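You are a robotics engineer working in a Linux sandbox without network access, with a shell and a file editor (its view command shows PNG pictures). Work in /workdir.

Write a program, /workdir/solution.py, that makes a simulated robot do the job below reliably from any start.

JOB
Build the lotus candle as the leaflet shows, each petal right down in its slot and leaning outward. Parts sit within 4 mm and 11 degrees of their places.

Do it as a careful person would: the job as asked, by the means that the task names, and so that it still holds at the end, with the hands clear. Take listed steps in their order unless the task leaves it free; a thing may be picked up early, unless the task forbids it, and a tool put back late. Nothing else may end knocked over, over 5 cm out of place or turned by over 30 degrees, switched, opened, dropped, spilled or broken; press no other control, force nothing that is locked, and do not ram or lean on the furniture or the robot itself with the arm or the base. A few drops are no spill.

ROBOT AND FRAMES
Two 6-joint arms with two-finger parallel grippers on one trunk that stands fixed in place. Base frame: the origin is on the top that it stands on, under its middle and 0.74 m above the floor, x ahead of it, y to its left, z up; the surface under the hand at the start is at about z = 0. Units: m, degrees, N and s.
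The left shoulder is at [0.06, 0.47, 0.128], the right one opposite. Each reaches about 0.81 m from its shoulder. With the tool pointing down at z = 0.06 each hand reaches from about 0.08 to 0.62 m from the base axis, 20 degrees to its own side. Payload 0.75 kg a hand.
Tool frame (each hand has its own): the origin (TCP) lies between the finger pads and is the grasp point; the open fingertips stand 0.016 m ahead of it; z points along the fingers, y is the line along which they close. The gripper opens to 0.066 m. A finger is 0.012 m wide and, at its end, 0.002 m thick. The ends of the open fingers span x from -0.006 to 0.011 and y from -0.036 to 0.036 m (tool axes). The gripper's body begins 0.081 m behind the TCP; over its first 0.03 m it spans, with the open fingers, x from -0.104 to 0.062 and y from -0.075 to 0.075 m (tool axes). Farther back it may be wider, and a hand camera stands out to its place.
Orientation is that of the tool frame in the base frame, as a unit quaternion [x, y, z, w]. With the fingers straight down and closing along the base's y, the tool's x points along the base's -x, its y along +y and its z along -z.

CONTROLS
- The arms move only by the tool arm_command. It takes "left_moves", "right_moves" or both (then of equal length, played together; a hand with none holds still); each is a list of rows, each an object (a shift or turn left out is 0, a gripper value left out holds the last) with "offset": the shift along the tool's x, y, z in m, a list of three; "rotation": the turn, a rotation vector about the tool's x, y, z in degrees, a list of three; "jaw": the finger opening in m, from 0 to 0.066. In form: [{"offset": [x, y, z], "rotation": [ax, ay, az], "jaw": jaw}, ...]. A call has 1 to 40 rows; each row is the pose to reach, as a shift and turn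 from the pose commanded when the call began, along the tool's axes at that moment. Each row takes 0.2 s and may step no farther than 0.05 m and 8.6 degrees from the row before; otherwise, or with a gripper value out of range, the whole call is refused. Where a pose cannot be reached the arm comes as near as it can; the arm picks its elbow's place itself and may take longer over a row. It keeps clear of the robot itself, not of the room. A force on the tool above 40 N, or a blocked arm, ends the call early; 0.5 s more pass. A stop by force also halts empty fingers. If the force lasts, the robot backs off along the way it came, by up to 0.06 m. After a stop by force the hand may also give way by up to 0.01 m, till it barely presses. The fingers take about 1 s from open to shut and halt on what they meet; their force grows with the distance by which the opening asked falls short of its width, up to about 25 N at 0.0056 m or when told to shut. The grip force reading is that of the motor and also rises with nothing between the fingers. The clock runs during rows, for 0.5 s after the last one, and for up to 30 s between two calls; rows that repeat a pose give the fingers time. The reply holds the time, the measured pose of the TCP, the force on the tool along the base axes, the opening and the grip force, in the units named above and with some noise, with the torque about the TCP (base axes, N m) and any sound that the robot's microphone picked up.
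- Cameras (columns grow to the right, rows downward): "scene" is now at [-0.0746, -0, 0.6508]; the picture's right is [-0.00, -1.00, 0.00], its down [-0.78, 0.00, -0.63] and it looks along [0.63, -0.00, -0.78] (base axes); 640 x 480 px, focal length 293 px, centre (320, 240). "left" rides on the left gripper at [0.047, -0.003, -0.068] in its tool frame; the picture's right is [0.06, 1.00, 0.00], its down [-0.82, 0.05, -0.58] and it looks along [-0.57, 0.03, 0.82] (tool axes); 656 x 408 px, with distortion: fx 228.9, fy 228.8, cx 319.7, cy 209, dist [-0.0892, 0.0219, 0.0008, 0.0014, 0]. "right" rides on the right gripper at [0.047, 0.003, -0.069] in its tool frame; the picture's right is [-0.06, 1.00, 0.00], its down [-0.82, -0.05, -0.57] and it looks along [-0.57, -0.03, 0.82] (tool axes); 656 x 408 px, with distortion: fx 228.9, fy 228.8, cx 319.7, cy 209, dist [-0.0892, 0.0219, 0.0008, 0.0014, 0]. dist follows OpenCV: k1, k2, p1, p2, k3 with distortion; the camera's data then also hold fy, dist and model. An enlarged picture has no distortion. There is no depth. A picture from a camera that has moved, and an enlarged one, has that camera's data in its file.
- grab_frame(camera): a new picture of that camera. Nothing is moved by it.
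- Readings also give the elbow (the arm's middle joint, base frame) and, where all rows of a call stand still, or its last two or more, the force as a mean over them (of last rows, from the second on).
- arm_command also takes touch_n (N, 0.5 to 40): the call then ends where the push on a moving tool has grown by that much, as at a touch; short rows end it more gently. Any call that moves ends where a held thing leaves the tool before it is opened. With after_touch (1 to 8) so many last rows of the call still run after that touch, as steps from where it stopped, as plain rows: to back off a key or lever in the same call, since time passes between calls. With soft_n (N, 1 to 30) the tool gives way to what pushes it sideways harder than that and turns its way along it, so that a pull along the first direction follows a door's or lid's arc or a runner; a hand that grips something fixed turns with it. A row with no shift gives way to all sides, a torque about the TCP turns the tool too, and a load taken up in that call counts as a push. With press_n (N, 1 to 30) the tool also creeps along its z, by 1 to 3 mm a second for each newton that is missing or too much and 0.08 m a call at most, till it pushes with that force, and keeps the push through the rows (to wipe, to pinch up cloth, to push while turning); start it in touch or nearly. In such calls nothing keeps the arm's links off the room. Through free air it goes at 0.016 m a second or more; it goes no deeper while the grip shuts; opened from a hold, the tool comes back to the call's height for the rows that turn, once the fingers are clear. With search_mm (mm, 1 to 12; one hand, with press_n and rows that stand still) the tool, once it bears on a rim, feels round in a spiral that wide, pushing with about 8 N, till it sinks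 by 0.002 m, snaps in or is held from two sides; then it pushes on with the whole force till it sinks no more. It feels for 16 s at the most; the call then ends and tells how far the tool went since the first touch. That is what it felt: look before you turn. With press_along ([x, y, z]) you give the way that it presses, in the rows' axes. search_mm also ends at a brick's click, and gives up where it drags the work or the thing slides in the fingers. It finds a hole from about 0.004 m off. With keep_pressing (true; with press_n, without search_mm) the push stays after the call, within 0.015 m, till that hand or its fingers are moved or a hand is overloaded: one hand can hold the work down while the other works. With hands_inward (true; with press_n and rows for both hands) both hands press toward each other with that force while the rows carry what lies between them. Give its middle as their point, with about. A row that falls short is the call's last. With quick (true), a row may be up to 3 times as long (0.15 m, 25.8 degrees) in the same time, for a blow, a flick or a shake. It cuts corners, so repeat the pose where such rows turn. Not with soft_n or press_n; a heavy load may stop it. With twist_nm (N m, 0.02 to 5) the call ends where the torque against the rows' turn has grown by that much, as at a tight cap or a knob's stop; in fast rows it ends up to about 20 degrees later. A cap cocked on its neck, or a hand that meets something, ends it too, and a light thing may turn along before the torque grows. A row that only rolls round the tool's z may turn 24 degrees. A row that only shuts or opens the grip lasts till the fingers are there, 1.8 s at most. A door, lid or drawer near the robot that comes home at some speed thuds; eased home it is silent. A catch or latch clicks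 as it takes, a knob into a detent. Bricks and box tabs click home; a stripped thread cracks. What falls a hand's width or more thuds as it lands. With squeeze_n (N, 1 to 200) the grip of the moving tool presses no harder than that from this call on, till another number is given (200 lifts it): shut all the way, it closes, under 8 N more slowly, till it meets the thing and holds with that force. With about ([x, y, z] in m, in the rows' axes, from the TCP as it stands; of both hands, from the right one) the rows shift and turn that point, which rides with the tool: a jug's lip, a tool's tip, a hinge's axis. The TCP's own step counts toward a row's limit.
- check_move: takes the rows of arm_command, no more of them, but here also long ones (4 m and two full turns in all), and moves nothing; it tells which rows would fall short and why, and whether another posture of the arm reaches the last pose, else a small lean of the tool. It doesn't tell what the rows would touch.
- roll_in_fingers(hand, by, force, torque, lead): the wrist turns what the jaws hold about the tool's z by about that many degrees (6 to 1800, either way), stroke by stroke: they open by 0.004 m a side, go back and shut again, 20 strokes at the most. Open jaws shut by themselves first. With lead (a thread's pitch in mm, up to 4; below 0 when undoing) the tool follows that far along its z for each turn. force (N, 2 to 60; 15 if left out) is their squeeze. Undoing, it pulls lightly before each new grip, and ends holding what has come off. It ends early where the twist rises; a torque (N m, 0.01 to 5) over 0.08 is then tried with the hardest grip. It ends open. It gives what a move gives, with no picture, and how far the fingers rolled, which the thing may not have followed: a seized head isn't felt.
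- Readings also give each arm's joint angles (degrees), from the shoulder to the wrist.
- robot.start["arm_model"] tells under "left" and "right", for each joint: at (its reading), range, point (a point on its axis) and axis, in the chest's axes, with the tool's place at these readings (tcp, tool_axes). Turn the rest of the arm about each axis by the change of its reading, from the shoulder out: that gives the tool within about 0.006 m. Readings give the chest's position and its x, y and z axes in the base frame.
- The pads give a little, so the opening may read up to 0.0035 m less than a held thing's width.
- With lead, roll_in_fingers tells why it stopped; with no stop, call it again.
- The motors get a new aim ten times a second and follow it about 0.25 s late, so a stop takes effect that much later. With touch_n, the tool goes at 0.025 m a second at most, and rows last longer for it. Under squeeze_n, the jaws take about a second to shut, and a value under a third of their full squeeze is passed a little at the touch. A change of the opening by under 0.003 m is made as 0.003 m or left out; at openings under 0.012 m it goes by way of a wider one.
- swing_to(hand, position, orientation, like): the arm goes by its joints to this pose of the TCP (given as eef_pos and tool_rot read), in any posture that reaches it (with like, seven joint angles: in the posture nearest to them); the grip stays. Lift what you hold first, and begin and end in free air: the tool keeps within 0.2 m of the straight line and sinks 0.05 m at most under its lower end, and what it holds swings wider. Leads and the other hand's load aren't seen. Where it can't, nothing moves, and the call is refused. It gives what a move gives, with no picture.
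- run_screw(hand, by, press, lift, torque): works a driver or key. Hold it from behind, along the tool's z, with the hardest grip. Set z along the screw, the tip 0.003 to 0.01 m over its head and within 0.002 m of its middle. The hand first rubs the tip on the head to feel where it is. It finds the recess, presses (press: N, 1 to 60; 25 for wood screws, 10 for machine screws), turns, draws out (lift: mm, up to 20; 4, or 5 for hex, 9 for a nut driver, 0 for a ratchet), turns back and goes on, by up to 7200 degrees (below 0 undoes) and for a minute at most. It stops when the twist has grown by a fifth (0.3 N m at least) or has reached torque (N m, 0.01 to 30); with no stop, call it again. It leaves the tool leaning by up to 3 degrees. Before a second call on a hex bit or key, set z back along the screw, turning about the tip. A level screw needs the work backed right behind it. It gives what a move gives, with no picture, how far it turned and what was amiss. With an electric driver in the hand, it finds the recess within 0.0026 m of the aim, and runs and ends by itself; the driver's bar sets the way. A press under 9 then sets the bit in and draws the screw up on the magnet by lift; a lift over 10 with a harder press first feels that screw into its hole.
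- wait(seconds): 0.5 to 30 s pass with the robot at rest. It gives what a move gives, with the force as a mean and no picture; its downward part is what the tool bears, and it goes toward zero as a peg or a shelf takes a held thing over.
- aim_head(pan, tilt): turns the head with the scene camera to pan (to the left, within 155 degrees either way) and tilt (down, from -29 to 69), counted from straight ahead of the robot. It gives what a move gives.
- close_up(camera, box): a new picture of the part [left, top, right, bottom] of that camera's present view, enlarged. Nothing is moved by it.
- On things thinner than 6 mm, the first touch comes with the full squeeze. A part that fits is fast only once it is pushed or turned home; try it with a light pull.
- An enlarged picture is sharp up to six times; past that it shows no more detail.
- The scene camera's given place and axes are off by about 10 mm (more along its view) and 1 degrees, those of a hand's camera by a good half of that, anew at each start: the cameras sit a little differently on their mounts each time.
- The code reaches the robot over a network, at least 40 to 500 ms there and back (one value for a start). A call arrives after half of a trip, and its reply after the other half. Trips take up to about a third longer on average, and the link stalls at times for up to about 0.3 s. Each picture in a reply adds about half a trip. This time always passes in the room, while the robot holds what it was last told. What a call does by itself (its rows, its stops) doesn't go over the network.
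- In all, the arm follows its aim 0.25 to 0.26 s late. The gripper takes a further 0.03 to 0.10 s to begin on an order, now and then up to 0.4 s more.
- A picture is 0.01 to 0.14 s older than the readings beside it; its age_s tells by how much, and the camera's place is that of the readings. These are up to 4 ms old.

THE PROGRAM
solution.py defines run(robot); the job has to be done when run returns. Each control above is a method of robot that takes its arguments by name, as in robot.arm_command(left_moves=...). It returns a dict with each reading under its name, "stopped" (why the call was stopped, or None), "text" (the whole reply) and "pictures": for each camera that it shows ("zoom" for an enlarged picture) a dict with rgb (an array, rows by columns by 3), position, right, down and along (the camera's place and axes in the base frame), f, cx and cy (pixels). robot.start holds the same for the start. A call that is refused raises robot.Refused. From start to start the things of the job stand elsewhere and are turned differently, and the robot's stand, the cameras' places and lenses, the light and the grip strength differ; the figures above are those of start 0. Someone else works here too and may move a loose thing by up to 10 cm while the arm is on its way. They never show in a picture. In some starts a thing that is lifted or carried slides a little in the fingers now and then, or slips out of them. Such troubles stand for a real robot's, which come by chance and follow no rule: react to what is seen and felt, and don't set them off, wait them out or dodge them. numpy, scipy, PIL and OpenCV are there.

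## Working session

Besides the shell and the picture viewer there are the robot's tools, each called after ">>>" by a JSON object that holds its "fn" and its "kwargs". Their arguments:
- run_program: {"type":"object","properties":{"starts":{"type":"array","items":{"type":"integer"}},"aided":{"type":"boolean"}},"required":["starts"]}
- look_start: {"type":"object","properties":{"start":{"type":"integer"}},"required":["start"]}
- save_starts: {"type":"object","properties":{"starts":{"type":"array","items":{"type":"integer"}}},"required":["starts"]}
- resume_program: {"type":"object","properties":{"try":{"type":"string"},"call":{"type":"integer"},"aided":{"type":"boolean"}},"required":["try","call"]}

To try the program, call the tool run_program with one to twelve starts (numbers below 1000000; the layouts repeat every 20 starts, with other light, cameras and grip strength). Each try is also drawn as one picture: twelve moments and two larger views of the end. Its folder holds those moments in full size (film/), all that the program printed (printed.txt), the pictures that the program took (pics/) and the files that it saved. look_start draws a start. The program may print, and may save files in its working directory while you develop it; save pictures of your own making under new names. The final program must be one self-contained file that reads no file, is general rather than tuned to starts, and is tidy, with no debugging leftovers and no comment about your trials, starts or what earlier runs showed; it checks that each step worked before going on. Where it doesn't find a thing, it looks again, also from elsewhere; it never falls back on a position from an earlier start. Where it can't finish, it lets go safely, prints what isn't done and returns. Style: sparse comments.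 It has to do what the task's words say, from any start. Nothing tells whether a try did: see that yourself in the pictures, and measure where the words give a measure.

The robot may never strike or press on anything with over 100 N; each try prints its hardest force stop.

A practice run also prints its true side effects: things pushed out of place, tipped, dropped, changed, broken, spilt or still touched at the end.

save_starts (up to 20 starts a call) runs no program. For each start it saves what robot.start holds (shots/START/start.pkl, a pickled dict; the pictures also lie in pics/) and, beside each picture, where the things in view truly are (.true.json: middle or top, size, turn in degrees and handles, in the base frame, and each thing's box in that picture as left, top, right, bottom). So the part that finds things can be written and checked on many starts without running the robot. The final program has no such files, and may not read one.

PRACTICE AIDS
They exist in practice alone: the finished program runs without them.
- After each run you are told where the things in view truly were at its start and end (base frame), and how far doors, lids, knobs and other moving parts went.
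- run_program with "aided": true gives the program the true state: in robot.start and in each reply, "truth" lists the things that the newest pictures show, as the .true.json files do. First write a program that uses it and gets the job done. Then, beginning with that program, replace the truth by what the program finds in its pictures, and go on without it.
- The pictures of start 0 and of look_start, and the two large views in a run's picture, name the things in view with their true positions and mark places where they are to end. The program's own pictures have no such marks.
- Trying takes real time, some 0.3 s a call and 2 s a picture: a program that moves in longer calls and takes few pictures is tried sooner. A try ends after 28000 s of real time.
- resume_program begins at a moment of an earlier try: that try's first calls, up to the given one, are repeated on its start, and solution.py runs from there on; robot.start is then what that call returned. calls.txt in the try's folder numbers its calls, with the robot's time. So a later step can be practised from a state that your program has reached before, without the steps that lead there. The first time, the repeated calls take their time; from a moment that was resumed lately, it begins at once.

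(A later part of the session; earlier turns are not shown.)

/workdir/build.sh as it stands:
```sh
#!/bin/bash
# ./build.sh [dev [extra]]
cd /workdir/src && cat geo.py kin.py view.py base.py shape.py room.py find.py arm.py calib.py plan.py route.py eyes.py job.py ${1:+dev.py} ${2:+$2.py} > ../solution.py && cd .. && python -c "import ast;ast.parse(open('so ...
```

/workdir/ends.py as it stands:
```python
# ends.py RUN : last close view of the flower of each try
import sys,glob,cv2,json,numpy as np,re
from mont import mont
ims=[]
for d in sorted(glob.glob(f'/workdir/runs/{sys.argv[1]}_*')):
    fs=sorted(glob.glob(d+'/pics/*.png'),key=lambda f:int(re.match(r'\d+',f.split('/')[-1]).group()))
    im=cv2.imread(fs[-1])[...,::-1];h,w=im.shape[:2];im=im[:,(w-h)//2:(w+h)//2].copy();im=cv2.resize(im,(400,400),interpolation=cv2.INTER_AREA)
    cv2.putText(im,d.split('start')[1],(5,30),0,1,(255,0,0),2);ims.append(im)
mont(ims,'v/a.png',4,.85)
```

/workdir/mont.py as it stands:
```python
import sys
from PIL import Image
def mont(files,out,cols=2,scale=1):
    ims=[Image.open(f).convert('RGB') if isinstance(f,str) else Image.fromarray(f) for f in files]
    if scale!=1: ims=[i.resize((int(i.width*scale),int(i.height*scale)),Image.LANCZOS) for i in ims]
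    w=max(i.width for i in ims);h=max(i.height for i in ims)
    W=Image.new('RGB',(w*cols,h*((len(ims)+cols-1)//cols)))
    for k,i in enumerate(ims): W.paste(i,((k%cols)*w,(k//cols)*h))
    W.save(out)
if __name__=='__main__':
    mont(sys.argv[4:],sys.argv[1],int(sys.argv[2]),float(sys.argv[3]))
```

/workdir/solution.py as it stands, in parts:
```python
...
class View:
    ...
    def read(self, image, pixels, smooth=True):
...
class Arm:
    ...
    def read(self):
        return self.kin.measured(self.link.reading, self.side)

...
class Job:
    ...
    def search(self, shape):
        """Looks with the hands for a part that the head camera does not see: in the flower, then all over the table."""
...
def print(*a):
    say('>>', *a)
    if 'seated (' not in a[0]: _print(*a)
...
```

>>> {"fn": "run_program", "kwargs": {"starts": [229,230,243,245,247,276]}}

```text
start 229: the program ran to its end; ended at 1621 s after 721 calls; force stops 0; side effects: none; picture: runs/045_start229/film.png
truly, at the start (base frame, m): lotus base middle [0.335, -0.095, 0.026], turned -84.0 degrees; lotus petal middle [0.276, 0.23, 0.035], turned -90.0 degrees; lotus petal middle [0.276, 0.16, 0.035], turned -90.0 degrees; lotus petal middle [0.276, 0.09, 0.035], turned -90.0 degrees; lotus petal middle [0.255, 0.348, 0.002], turned 42.0 degrees; lotus petal middle [0.346, 0.16, 0.035], turned -90.0 degrees; lotus petal middle [0.346, 0.09, 0.035], turned -90.0 degrees; lotus petal middle [0.47, 0.311, 0.002], turned -172.0 degrees; lotus petal middle [0.416, 0.107, 0.035], turned -90.0 degrees; lotus petal middle [0.237, -0.308, 0.039], turned -92.0 degrees; lotus petal middle [0.235, -0.378, 0.039], turned -92.0 degrees; lotus petal middle [0.233, -0.448, 0.039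], turned -92.0 degrees; lotus petal middle [0.307, -0.31, 0.039], turned -92.0 degrees; lotus petal middle [0.305, -0.38, 0.039], turned -92.0 degrees; lotus petal middle [0.303, -0.45, 0.039], turned -92.0 degrees; lotus petal middle [0.37, -0.303, 0.038], turned -92.0 degrees
truly, at the end (base frame, m): lotus base middle [0.336, -0.095, 0.026], turned -84.0 degrees; lotus petal middle [0.31, -0.181, 0.04], turned 163.0 degrees; lotus petal middle [0.361, -0.01, 0.04], turned -17.0 degrees; lotus petal middle [0.414, -0.053, 0.04], turned -62.0 degrees; lotus petal middle [0.421, -0.12, 0.04], turned -107.0 degrees; lotus petal middle [0.293, -0.017, 0.04], turned 28.0 degrees; lotus petal middle [0.257, -0.138, 0.04], turned 118.0 degrees; lotus petal middle [0.378, -0.174, 0.04], turned -152.0 degrees; lotus petal middle [0.25, -0.07, 0.04], turned 73.0 degrees; lotus petal middle [0.36, -0.041, 0.057], turned -24.0 degrees; lotus petal middle [0.276, -0.102, 0.057], turned 96.0 degrees; lotus petal middle [0.301, -0.046, 0.057], turned 36.0 degrees; lotus petal middle [0.395, -0.089, 0.057], turned -84.0 degrees; lotus petal middle [0.311, -0.15, 0.057], turned 156.0 degrees; lotus petal middle [0.37, -0.144, 0.057], turned -144.0 degrees; lotus petal middle [0.361, -0.116, 0.069], turned -129.0 degrees
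DROP blue 2 [323. 100. 117.] from base 197
Trouble: dropped
The blue petal is not as expected; looking again.
DROP pink 10 [ 359. -143.  114.] from base 54
Trouble: dropped
DROP pink 11 [ 375. -260.  154.] from base 170
Trouble: dropped
DROP white 16 [ 361. -301.  112.] from base 207
Trouble: dropped
The lotus candle is built.
time 1618 calls 721 seated 19

start 230: the program ran to its end; ended at 1649 s after 695 calls; force stops 0; side effects: none; picture: runs/045_start230/film.png
truly, at the start (base frame, m): lotus base middle [0.29, -0.094, 0.026], turned -90.0 degrees; lotus petal middle [0.276, 0.23, 0.035], turned -90.0 degrees; lotus petal middle [0.14, 0.057, 0.002], turned 129.0 degrees; lotus petal middle [0.276, 0.09, 0.035], turned -90.0 degrees; lotus petal middle [0.202, 0.304, 0.002], turned 180.0 degrees; lotus petal middle [0.346, 0.16, 0.035], turned -90.0 degrees; lotus petal middle [0.346, 0.09, 0.035], turned -90.0 degrees; lotus petal middle [0.439, 0.175, 0.019], turned 118.0 degrees; lotus petal middle [0.416, 0.107, 0.035], turned -90.0 degrees; lotus petal middle [0.189, -0.288, 0.002], turned -82.0 degrees; lotus petal middle [0.281, -0.369, 0.039], turned -93.0 degrees; lotus petal middle [0.227, -0.441, 0.015], turned -114.0 degrees; lotus petal middle [0.355, -0.303, 0.039], turned -93.0 degrees; lotus petal middle [0.351, -0.373, 0.039], turned -93.0 degrees; lotus petal middle [0.348, -0.443, 0.039], turned -93.0 degrees; lotus petal middle [0.418, -0.297, 0.038], turned -93.0 degrees
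truly, at the end (base frame, m): lotus base middle [0.29, -0.094, 0.026], turned -90.0 degrees; lotus petal middle [0.207, -0.06, 0.04], turned 67.0 degrees; lotus petal middle [0.372, -0.129, 0.04], turned -113.0 degrees; lotus petal middle [0.373, -0.061, 0.04], turned -68.0 degrees; lotus petal middle [0.323, -0.177, 0.04], turned -158.0 degrees; lotus petal middle [0.325, -0.012, 0.04], turned -23.0 degrees; lotus petal middle [0.207, -0.128, 0.04], turned 112.0 degrees; lotus petal middle [0.254, -0.177, 0.04], turned 157.0 degrees; lotus petal middle [0.256, -0.011, 0.04], turned 22.0 degrees; lotus petal middle [0.35, -0.094, 0.057], turned -90.0 degrees; lotus petal middle [0.32, -0.146, 0.057], turned -150.0 degrees; lotus petal middle [0.26, -0.146, 0.057], turned 150.0 degrees; lotus petal middle [0.26, -0.042, 0.057], turned 30.0 degrees; lotus petal middle [0.32, -0.043, 0.057], turned -30.0 degrees; lotus petal middle [0.23, -0.094, 0.057], turned 90.0 degrees; lotus petal middle [0.314, -0.071, 0.069], turned -45.0 degrees
DROP blue 2 [290. -86. 107.] from base 7
Trouble: dropped
The blue petal is not as expected; looking again.
DROP pink 8 [ 278. -365.  102.] from base 274
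Trouble: dropped
DROP pink 13 [ 281. -280.  121.] from base 189
Trouble: dropped
DROP white 17 [ 408. -401.  111.] from base 330
Trouble: dropped
The lotus candle is built.
time 1647 calls 695 seated 19

start 243: the program ran to its end; ended at 1849 s after 810 calls; force stops 0; side effects: none; picture: runs/045_start243/film.png
truly, at the start (base frame, m): lotus base middle [0.287, -0.074, 0.026], turned -88.0 degrees; lotus petal middle [0.231, 0.26, 0.035], turned -86.0 degrees; lotus petal middle [0.236, 0.191, 0.035], turned -86.0 degrees; lotus petal middle [0.241, 0.121, 0.035], turned -86.0 degrees; lotus petal middle [0.132, 0.338, 0.002], turned -32.0 degrees; lotus petal middle [0.306, 0.196, 0.035], turned -86.0 degrees; lotus petal middle [0.311, 0.126, 0.035], turned -86.0 degrees; lotus petal middle [0.277, 0.429, 0.002], turned 41.0 degrees; lotus petal middle [0.38, 0.148, 0.035], turned -86.0 degrees; lotus petal middle [0.215, -0.245, 0.021], turned -91.0 degrees; lotus petal middle [0.239, -0.319, 0.039], turned -90.0 degrees; lotus petal middle [0.239, -0.389, 0.039], turned -90.0 degrees; lotus petal middle [0.31, -0.249, 0.039], turned -90.0 degrees; lotus petal middle [0.309, -0.319, 0.039], turned -90.0 degrees; lotus petal middle [0.309, -0.389, 0.039], turned -90.0 degrees; lotus petal middle [0.373, -0.241, 0.038], turned -90.0 degrees
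truly, at the end (base frame, m): lotus base middle [0.288, -0.072, 0.026], turned -88.0 degrees; lotus petal middle [0.25, 0.009, 0.04], turned 25.0 degrees; lotus petal middle [0.372, -0.103, 0.04], turned -110.0 degrees; lotus petal middle [0.319, 0.012, 0.04], turned -20.0 degrees; lotus petal middle [0.369, -0.035, 0.04], turned -65.0 degrees; lotus petal middle [0.207, -0.11, 0.04], turned 115.0 degrees; lotus petal middle [0.325, -0.153, 0.04], turned -155.0 degrees; lotus petal middle [0.258, -0.157, 0.04], turned 160.0 degrees; lotus petal middle [0.204, -0.041, 0.04], turned 70.0 degrees; lotus petal middle [0.256, -0.021, 0.057], turned 32.0 degrees; lotus petal middle [0.316, -0.019, 0.057], turned -28.0 degrees; lotus petal middle [0.26, -0.125, 0.057], turned 152.0 degrees; lotus petal middle [0.228, -0.074, 0.057], turned 92.0 degrees; lotus petal middle [0.348, -0.07, 0.057], turned -88.0 degrees; lotus petal middle [0.32, -0.123, 0.057], turned -148.0 degrees; lotus petal middle [0.31, -0.048, 0.069], turned -43.0 degrees
Trouble: out of the left arm's reach
DROP blue 2 [342. -30. 117.] from base 69
Trouble: dropped
The blue petal is not as expected; looking again.
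DROP pink 8 [ 308. -237.  155.] from base 165
Trouble: dropped
DROP pink 13 [262. -89. 118.] from base 30
Trouble: dropped
DROP white 15 [ 340. -138.  113.] from base 84
Trouble: dropped
The lotus candle is built.
time 1846 calls 810 seated 19

start 245: the program ran to its end; ended at 1331 s after 615 calls; force stops 0; side effects: none; picture: runs/045_start245/film.png
truly, at the start (base frame, m): lotus base middle [0.345, -0.021, 0.026], turned -95.0 degrees; lotus petal middle [0.287, 0.326, 0.035], turned -90.0 degrees; lotus petal middle [0.224, 0.263, 0.002], turned -19.0 degrees; lotus petal middle [0.287, 0.186, 0.035], turned -90.0 degrees; lotus petal middle [0.357, 0.326, 0.035], turned -90.0 degrees; lotus petal middle [0.357, 0.256, 0.035], turned -90.0 degrees; lotus petal middle [0.357, 0.186, 0.035], turned -90.0 degrees; lotus petal middle [0.369, 0.447, 0.002], turned -62.0 degrees; lotus petal middle [0.427, 0.203, 0.035], turned -90.0 degrees; lotus petal middle [0.248, -0.214, 0.039], turned -92.0 degrees; lotus petal middle [0.245, -0.284, 0.039], turned -92.0 degrees; lotus petal middle [0.243, -0.354, 0.039], turned -92.0 degrees; lotus petal middle [0.317, -0.216, 0.039], turned -92.0 degrees; lotus petal middle [0.315, -0.286, 0.039], turned -92.0 degrees; lotus petal middle [0.313, -0.356, 0.039], turned -92.0 degrees; lotus petal middle [0.381, -0.21, 0.038], turned -92.0 degrees
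truly, at the end (base frame, m): lotus base middle [0.345, -0.021, 0.026], turned -95.0 degrees; lotus petal middle [0.259, -0.048, 0.04], turned 108.0 degrees; lotus petal middle [0.425, -0.061, 0.04], turned -117.0 degrees; lotus petal middle [0.265, 0.02, 0.04], turned 63.0 degrees; lotus petal middle [0.386, 0.059, 0.04], turned -27.0 degrees; lotus petal middle [0.372, -0.106, 0.04], turned -162.0 degrees; lotus petal middle [0.304, -0.101, 0.04], turned 153.0 degrees; lotus petal middle [0.43, 0.007, 0.04], turned -72.0 degrees; lotus petal middle [0.317, 0.064, 0.04], turned 18.0 degrees; lotus petal middle [0.319, 0.034, 0.057], turned 25.0 degrees; lotus petal middle [0.371, -0.075, 0.057], turned -155.0 degrees; lotus petal middle [0.285, -0.016, 0.057], turned 85.0 degrees; lotus petal middle [0.379, 0.028, 0.057], turned -35.0 degrees; lotus petal middle [0.405, -0.026, 0.057], turned -95.0 degrees; lotus petal middle [0.311, -0.07, 0.057], turned 145.0 degrees; lotus petal middle [0.324, 0.004, 0.069], turned 40.0 degrees
DROP blue 6 [338. 100. 124.] from base 118
Trouble: dropped
DROP pink 8 [295. -17. 113.] from base 47
Trouble: dropped
DROP pink 11 [ 298. -353.  102.] from base 338
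Trouble: dropped
DROP white 14 [368. -13. 115.] from base 27
Trouble: dropped
The lotus candle is built.
time 1329 calls 615 seated 19

start 247: the program ran to its end; ended at 1246 s after 639 calls; force stops 0; side effects: none; picture: runs/045_start247/film.png
truly, at the start (base frame, m): lotus base middle [0.297, -0.04, 0.026], turned -90.0 degrees; lotus petal middle [0.111, 0.271, 0.035], turned -75.0 degrees; lotus petal middle [0.129, 0.204, 0.035], turned -75.0 degrees; lotus petal middle [0.148, 0.136, 0.035], turned -75.0 degrees; lotus petal middle [0.178, 0.29, 0.035], turned -75.0 degrees; lotus petal middle [0.197, 0.222, 0.035], turned -75.0 degrees; lotus petal middle [0.215, 0.155, 0.035], turned -75.0 degrees; lotus petal middle [0.535, 0.241, 0.002], turned -72.0 degrees; lotus petal middle [0.278, 0.19, 0.035], turned -75.0 degrees; lotus petal middle [0.164, -0.236, 0.002], turned -152.0 degrees; lotus petal middle [0.232, -0.337, 0.039], turned -83.0 degrees; lotus petal middle [0.241, -0.406, 0.039], turned -83.0 degrees; lotus petal middle [0.293, -0.259, 0.039], turned -83.0 degrees; lotus petal middle [0.302, -0.328, 0.039], turned -83.0 degrees; lotus petal middle [0.31, -0.398, 0.039], turned -83.0 degrees; lotus petal middle [0.355, -0.242, 0.038], turned -83.0 degrees
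truly, at the end (base frame, m): lotus base middle [0.297, -0.04, 0.026], turned -90.0 degrees; lotus petal middle [0.332, -0.123, 0.04], turned -157.0 degrees; lotus petal middle [0.214, -0.075, 0.04], turned 113.0 degrees; lotus petal middle [0.379, -0.006, 0.04], turned -67.0 degrees; lotus petal middle [0.214, -0.006, 0.04], turned 68.0 degrees; lotus petal middle [0.379, -0.074, 0.04], turned -112.0 degrees; lotus petal middle [0.331, 0.043, 0.04], turned -22.0 degrees; lotus petal middle [0.263, -0.123, 0.04], turned 158.0 degrees; lotus petal middle [0.262, 0.042, 0.04], turned 23.0 degrees; lotus petal middle [0.267, -0.092, 0.057], turned 150.0 degrees; lotus petal middle [0.326, 0.012, 0.057], turned -30.0 degrees; lotus petal middle [0.266, 0.011, 0.057], turned 30.0 degrees; lotus petal middle [0.357, -0.04, 0.057], turned -90.0 degrees; lotus petal middle [0.327, -0.092, 0.057], turned -150.0 degrees; lotus petal middle [0.237, -0.04, 0.057], turned 90.0 degrees; lotus petal middle [0.32, -0.017, 0.069], turned -45.0 degrees
DROP blue 4 [298.  63. 138.] from base 99
Trouble: dropped
DROP pink 10 [ 288. -229.  118.] from base 193
Trouble: dropped
DROP pink 11 [278.   4. 112.] from base 47
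Trouble: dropped
DROP white 15 [ 370. -343.  112.] from base 314
Trouble: dropped
The lotus candle is built.
time 1245 calls 639 seated 19

start 276: the program ran to its end; ended at 1604 s after 728 calls; force stops 0; side effects: none; picture: runs/045_start276/film.png
truly, at the start (base frame, m): lotus base middle [0.35, -0.088, 0.026], turned -99.0 degrees; lotus petal middle [0.221, 0.233, 0.035], turned -75.0 degrees; lotus petal middle [0.239, 0.166, 0.035], turned -75.0 degrees; lotus petal middle [0.258, 0.098, 0.035], turned -75.0 degrees; lotus petal middle [0.288, 0.252, 0.035], turned -75.0 degrees; lotus petal middle [0.307, 0.184, 0.035], turned -75.0 degrees; lotus petal middle [0.325, 0.117, 0.035], turned -75.0 degrees; lotus petal middle [0.569, 0.14, 0.002], turned -134.0 degrees; lotus petal middle [0.388, 0.153, 0.035], turned -75.0 degrees; lotus petal middle [0.243, -0.302, 0.039], turned -86.0 degrees; lotus petal middle [0.248, -0.372, 0.039], turned -86.0 degrees; lotus petal middle [0.195, -0.476, 0.002], turned 158.0 degrees; lotus petal middle [0.313, -0.297, 0.039], turned -86.0 degrees; lotus petal middle [0.318, -0.367, 0.039], turned -86.0 degrees; lotus petal middle [0.322, -0.437, 0.039], turned -86.0 degrees; lotus petal middle [0.376, -0.284, 0.038], turned -86.0 degrees
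truly, at the end (base frame, m): lotus base middle [0.35, -0.088, 0.026], turned -99.0 degrees; lotus petal middle [0.302, -0.164, 0.04], turned 148.0 degrees; lotus petal middle [0.263, -0.109, 0.04], turned 103.0 degrees; lotus petal middle [0.437, -0.068, 0.04], turned -77.0 degrees; lotus petal middle [0.273, -0.042, 0.04], turned 58.0 degrees; lotus petal middle [0.329, -0.001, 0.04], turned 13.0 degrees; lotus petal middle [0.37, -0.175, 0.04], turned -167.0 degrees; lotus petal middle [0.426, -0.135, 0.04], turned -122.0 degrees; lotus petal middle [0.397, -0.012, 0.04], turned -32.0 degrees; lotus petal middle [0.388, -0.042, 0.057], turned -39.0 degrees; lotus petal middle [0.371, -0.144, 0.057], turned -159.0 degrees; lotus petal middle [0.329, -0.032, 0.057], turned 21.0 degrees; lotus petal middle [0.409, -0.097, 0.057], turned -99.0 degrees; lotus petal middle [0.291, -0.078, 0.057], turned 81.0 degrees; lotus petal middle [0.312, -0.135, 0.057], turned 141.0 degrees; lotus petal middle [0.377, -0.069, 0.069], turned -54.0 degrees
DROP blue 6 [167. 154. 101.] from base 302
Trouble: dropped
DROP pink 9 [306. -78. 112.] from base 45
Trouble: dropped
DROP pink 13 [ 249. -291.  350.] from base 230
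Trouble: dropped
DROP white 17 [412. -76. 117.] from base 62
Trouble: dropped
The lotus candle is built.
time 1603 calls 728 seated 19
```

```bash
cd /workdir; grep -n -B14 -A6 "out of the left" runs/045_start243/dev.txt | cut -c1-170; python ends.py 045; python meas.py 045
```

```text
34- 168.6 #75   v30 base 0.77 n105 [0.6 1.0 -0.5|-0.0 -0.2 -0.0]
35- 172.8 #78   v31 part 0.96 n55 [-0.1 0.0 0.1|-0.5 0.3 -0.4]
36- 172.8 #78   sits True [-0.6 0.0 0.0|-0.6 0.6 -0.6]
37- 174.5 #79   jaw 54.0 -> 53.7
38- 176.7 #81   v32 part 1.00 n71 [1.7 0.1 -1.0|-1.0 2.3 -0.9]
39- 176.7 #81   sits True [-0.3 -0.2 -0.2|-1.5 2.9 -1.4]
40- 176.7 #81 >> The blue petal is seated (1 of 19).
41- 176.7 #81 plan 11s w41 left R [285.3 195.3 7.9|4.3 3.5 -0.2]->('blue', 6) p-30 k0.0 c1.0 open13
42- 198.1 #84   v33 part 1.00 n67 [2.0 -0.0 0.5|-0.1 -0.1 0.0]
43- 203.6 #87   jaw 0.0 -> 39.8
44- 206.5 #89   v34 part 0.93 n76 [0.1 -0.2 -0.8|-1.1 -2.9 0.0]
45- 206.5 #89 seat ('blue', 6)
46- 211.2 #91   v35 part 0.98 n83 [-0.2 0.1 -4.3|1.3 -2.5 -0.1]
47- 211.2 #92   v36 base 0.84 n101 [-0.6 0.0 -0.2|0.0 0.0 -0.2]
48: 211.2 #92 >> Trouble: out of the left arm's reach
49- 211.2 #92 recover 
50- 214.5 #94 lay [90.6 133.5 1.9|-60.0 50.7 0.0]
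51- 226.6 #96   v37 part 0.96 n80 [0.0 0.0 0.1|-0.2 0.2 -0.2]
52- 230.6 #98   jaw 54.0 -> 53.7
53- 232.7 #99   glide miss [ 0.5  0.8 -2.4]
54- 238.8 #106   v39 base 0.85 n436 [0.1 0.0 -0.0|-0.0 0.0 0.0]
229 0.60 wh 0.3mm 1° (1.00) | wh 0.4mm 0° (0.96) | wh 0.4mm 0° (0.95) | wh 0.2mm 0° (0.70) | wa 2.5mm 1° (1.00)
230 0.60 wh 0.2mm 1° (0.98) | wh 0.3mm 1° (0.98) | wh 0.5mm 1° (1.00) | wh 0.6mm 0° (0.88) | wa 2.9mm 1° (1.00)
243 0.51 wh 0.5mm 1° (1.00) | wh 1.0mm 1° (1.00) | wh 0.3mm 1° (0.92) | wh 0.6mm 0° (0.66) | wa 2.7mm 1° (0.96)
245 0.60 wh 0.8mm 2° (1.00) | wh 0.9mm 1° (1.00) | wh 1.8mm 3° (0.94) | wh 1.9mm 1° (0.93) | wa 2.3mm 1° (0.98)
247 0.57 wh 0.2mm 1° (1.00) | wh 0.9mm 2° (1.00) | wh 0.8mm 1° (0.95) | wh 0.6mm 0° (0.89) | wa 2.9mm 1° (0.94)
276 0.60 wh 0.8mm 2° (0.98) | wh 0.5mm 1° (0.96) | wh 1.3mm 1° (0.91) | wh 1.1mm 1° (0.93) | wa 3.0mm 1° (0.96)
```

View /workdir/v/a.png

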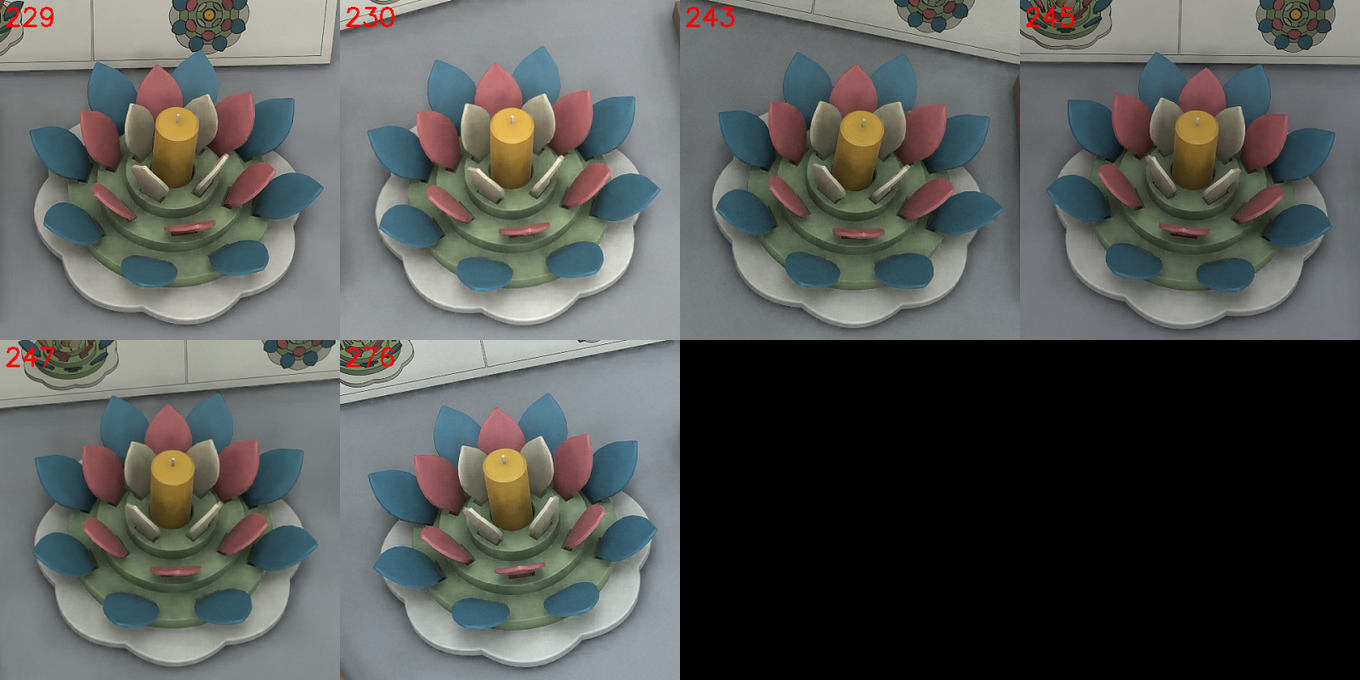

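```bash
cd /workdir && ./build.sh && awk 'length>120' solution.py | wc -l && sed -n 1,32p solution.py && grep -n "#" solution.py | cut -c1-140 && grep -n "print(" solution.py && grep -n -E "import|open\(|truth|pickle|sleep" solution.py && python - <<'E'
import ast,re,collections
s=open('/workdir/solution.py').read();t=ast.parse(s)
names=collections.Counter(re.findall(r'[A-Za-z_]\w*',s))
for n in ast.walk(t):
    if isinstance(n,(ast.FunctionDef,ast.ClassDef)) and names[n.name]<2: print('unused',n.name)
for n in t.body:
    if isinstance(n,ast.Assign):
        for x in ast.walk(n.targets[0]):
            if isinstance(x,ast.Name) and names[x.id]<2: print('unused',x.id)
E
```

```text
2724 solution.py
0
"""Builds the lotus candle: finds the parts by their outlines and seats them in the leaflet's order."""

import itertools
import math
from collections import namedtuple
from contextlib import ExitStack, contextmanager
from functools import partial

import cv2
import numpy as np
from scipy.optimize import linear_sum_assignment
from scipy.spatial.transform import Rotation

MM = 1e-3
DEG = math.pi / 180
NEVER = math.inf


# ---------------------------------------------------------------- geometry

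def shift(x=0.0, y=0.0, z=0.0):
    T = np.eye(4)
    T[:3, 3] = x, y, z
    return T


def turn(axis, angle):
    c, s = math.cos(angle), math.sin(angle)
    i, j = (axis + 1) % 3, (axis + 2) % 3
    T = np.eye(4)
    T[i, i], T[i, j], T[j, i], T[j, j] = c, -s, s, c
    return T
19:# ---------------------------------------------------------------- geometry
110:# ---------------------------------------------------------------- kinematics
178:# ---------------------------------------------------------------- pictures
180:# Hues are log(red / green), log(blue / green) after white balance, with their spreads.
318:# ---------------------------------------------------------------- fitting models to edges
414:# ---------------------------------------------------------------- the lotus base
530:# ---------------------------------------------------------------- shapes
532:# Sections from the foot of the tab to the tip, in mm. Rows: outward, up, half width, half thickness, belly.
762:# ---------------------------------------------------------------- the hand and what it must clear
844:        self.vain = []  # tool poses not to be tried again, each with the turn that counts as the same
954:# ---------------------------------------------------------------- finding things in pictures
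1170:# ---------------------------------------------------------------- moving an arm
1370:# ---------------------------------------------------------------- calibration
1424:# ---------------------------------------------------------------- planning
1842:# ---------------------------------------------------------------- ways through the air
1933:# ---------------------------------------------------------------- taking and reading pictures
2202:# ---------------------------------------------------------------- the job
2221:    # ---- moving about
2261:    # ---- getting ready
2297:    # ---- looking at loose parts
2361:    # ---- picking up
2501:    # ---- putting down
2639:    # ---- the whole
2378:            print(f"The {NAMES[part.shape.kind]} is not as expected; looking again.")
2556:            print(f"The {NAMES[slot[0]]} is seated ({len(room.seated)} of {sum(NEEDED.values())}).")
2594:        print("The base is not where it was; looking for it.")
2705:                print(f"Trouble: {trouble}")
2722:            print(f"Giving up: {trouble}")
2724:    print("Not seated: " + ", ".join(missing) if missing else "The lotus candle is built.")
3:import itertools
4:import math
5:from collections import namedtuple
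6:from contextlib import ExitStack, contextmanager
7:from functools import partial
9:import cv2
10:import numpy as np
11:from scipy.optimize import linear_sum_assignment
12:from scipy.spatial.transform import Rotation
unused run
```

```bash
cd /workdir && diff <(cat solution_043.py) solution.py; python - <<'E'
import ast
t=ast.parse(open('/workdir/solution.py').read())
d=[ast.get_docstring(n) for n in ast.walk(t) if isinstance(n,(ast.FunctionDef,ast.ClassDef,ast.Module))]
print(len(d),sum(map(bool,d)))
import re
print([x for x in d if x and re.search(r'start|run |runs|trial|seen in|earlier|test',x,re.I)])
E
```

```text
1430c1430
< DETOUR, AIMLESS, STAGE = 4.0, 12.0, 20.0
---
> DETOUR, AWKWARD, AIMLESS, STAGE = 4.0, 12.0, 18.0, 26.0
1567a1568
>         self.release = NARROW if lenient else WIDE
1638,1639c1639,1640
<             shape, seat = SHAPES[slot[0]], self.room.seat(slot)
<             options = [(self.strain(arm, seat @ turned @ grip.pose, grip, HOVER + shape.depth, without), turned)
---
>             shape, seat, opened = SHAPES[slot[0]], self.room.seat(slot), grip.at(grip.pose, self.release)
>             options = [(self.strain(arm, seat @ turned @ grip.pose, opened, HOVER + shape.depth, without), turned)
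2249c2250
<         if strict and strict.cost < AIMLESS:
---
>         if strict and strict.cost < AWKWARD:
2601c2602,2604
<         arm, opening = self.held.arm, self.held.grip.opening
---
>         """Opens the fingers, only a little where a neighbour is in their way, and backs off."""
>         arm, width, heights = self.held.arm, self.held.grip.width, self.room.heights(self.held.part, 0)
>         wide, narrow = (heights.clearance(apply(arm.pose, finger_points(width + slack))) for slack in (WIDE, NARROW))
2604c2607
<         arm.set_jaw(opening)
---
>         arm.set_jaw(width + (NARROW if wide < min(narrow - MM, MM) else WIDE))
305 124
['White balance from the brightest pale surfaces.', 'Groups of trial poses, each with whether it stands in a slot and whether it is free to tilt.', 'Runs through legs, each of joint waypoints and a share of the top speed; leaves the joints unstrained.', 'The cost of the next hop from there: to one of the slots, or to an earlier stage.']
```

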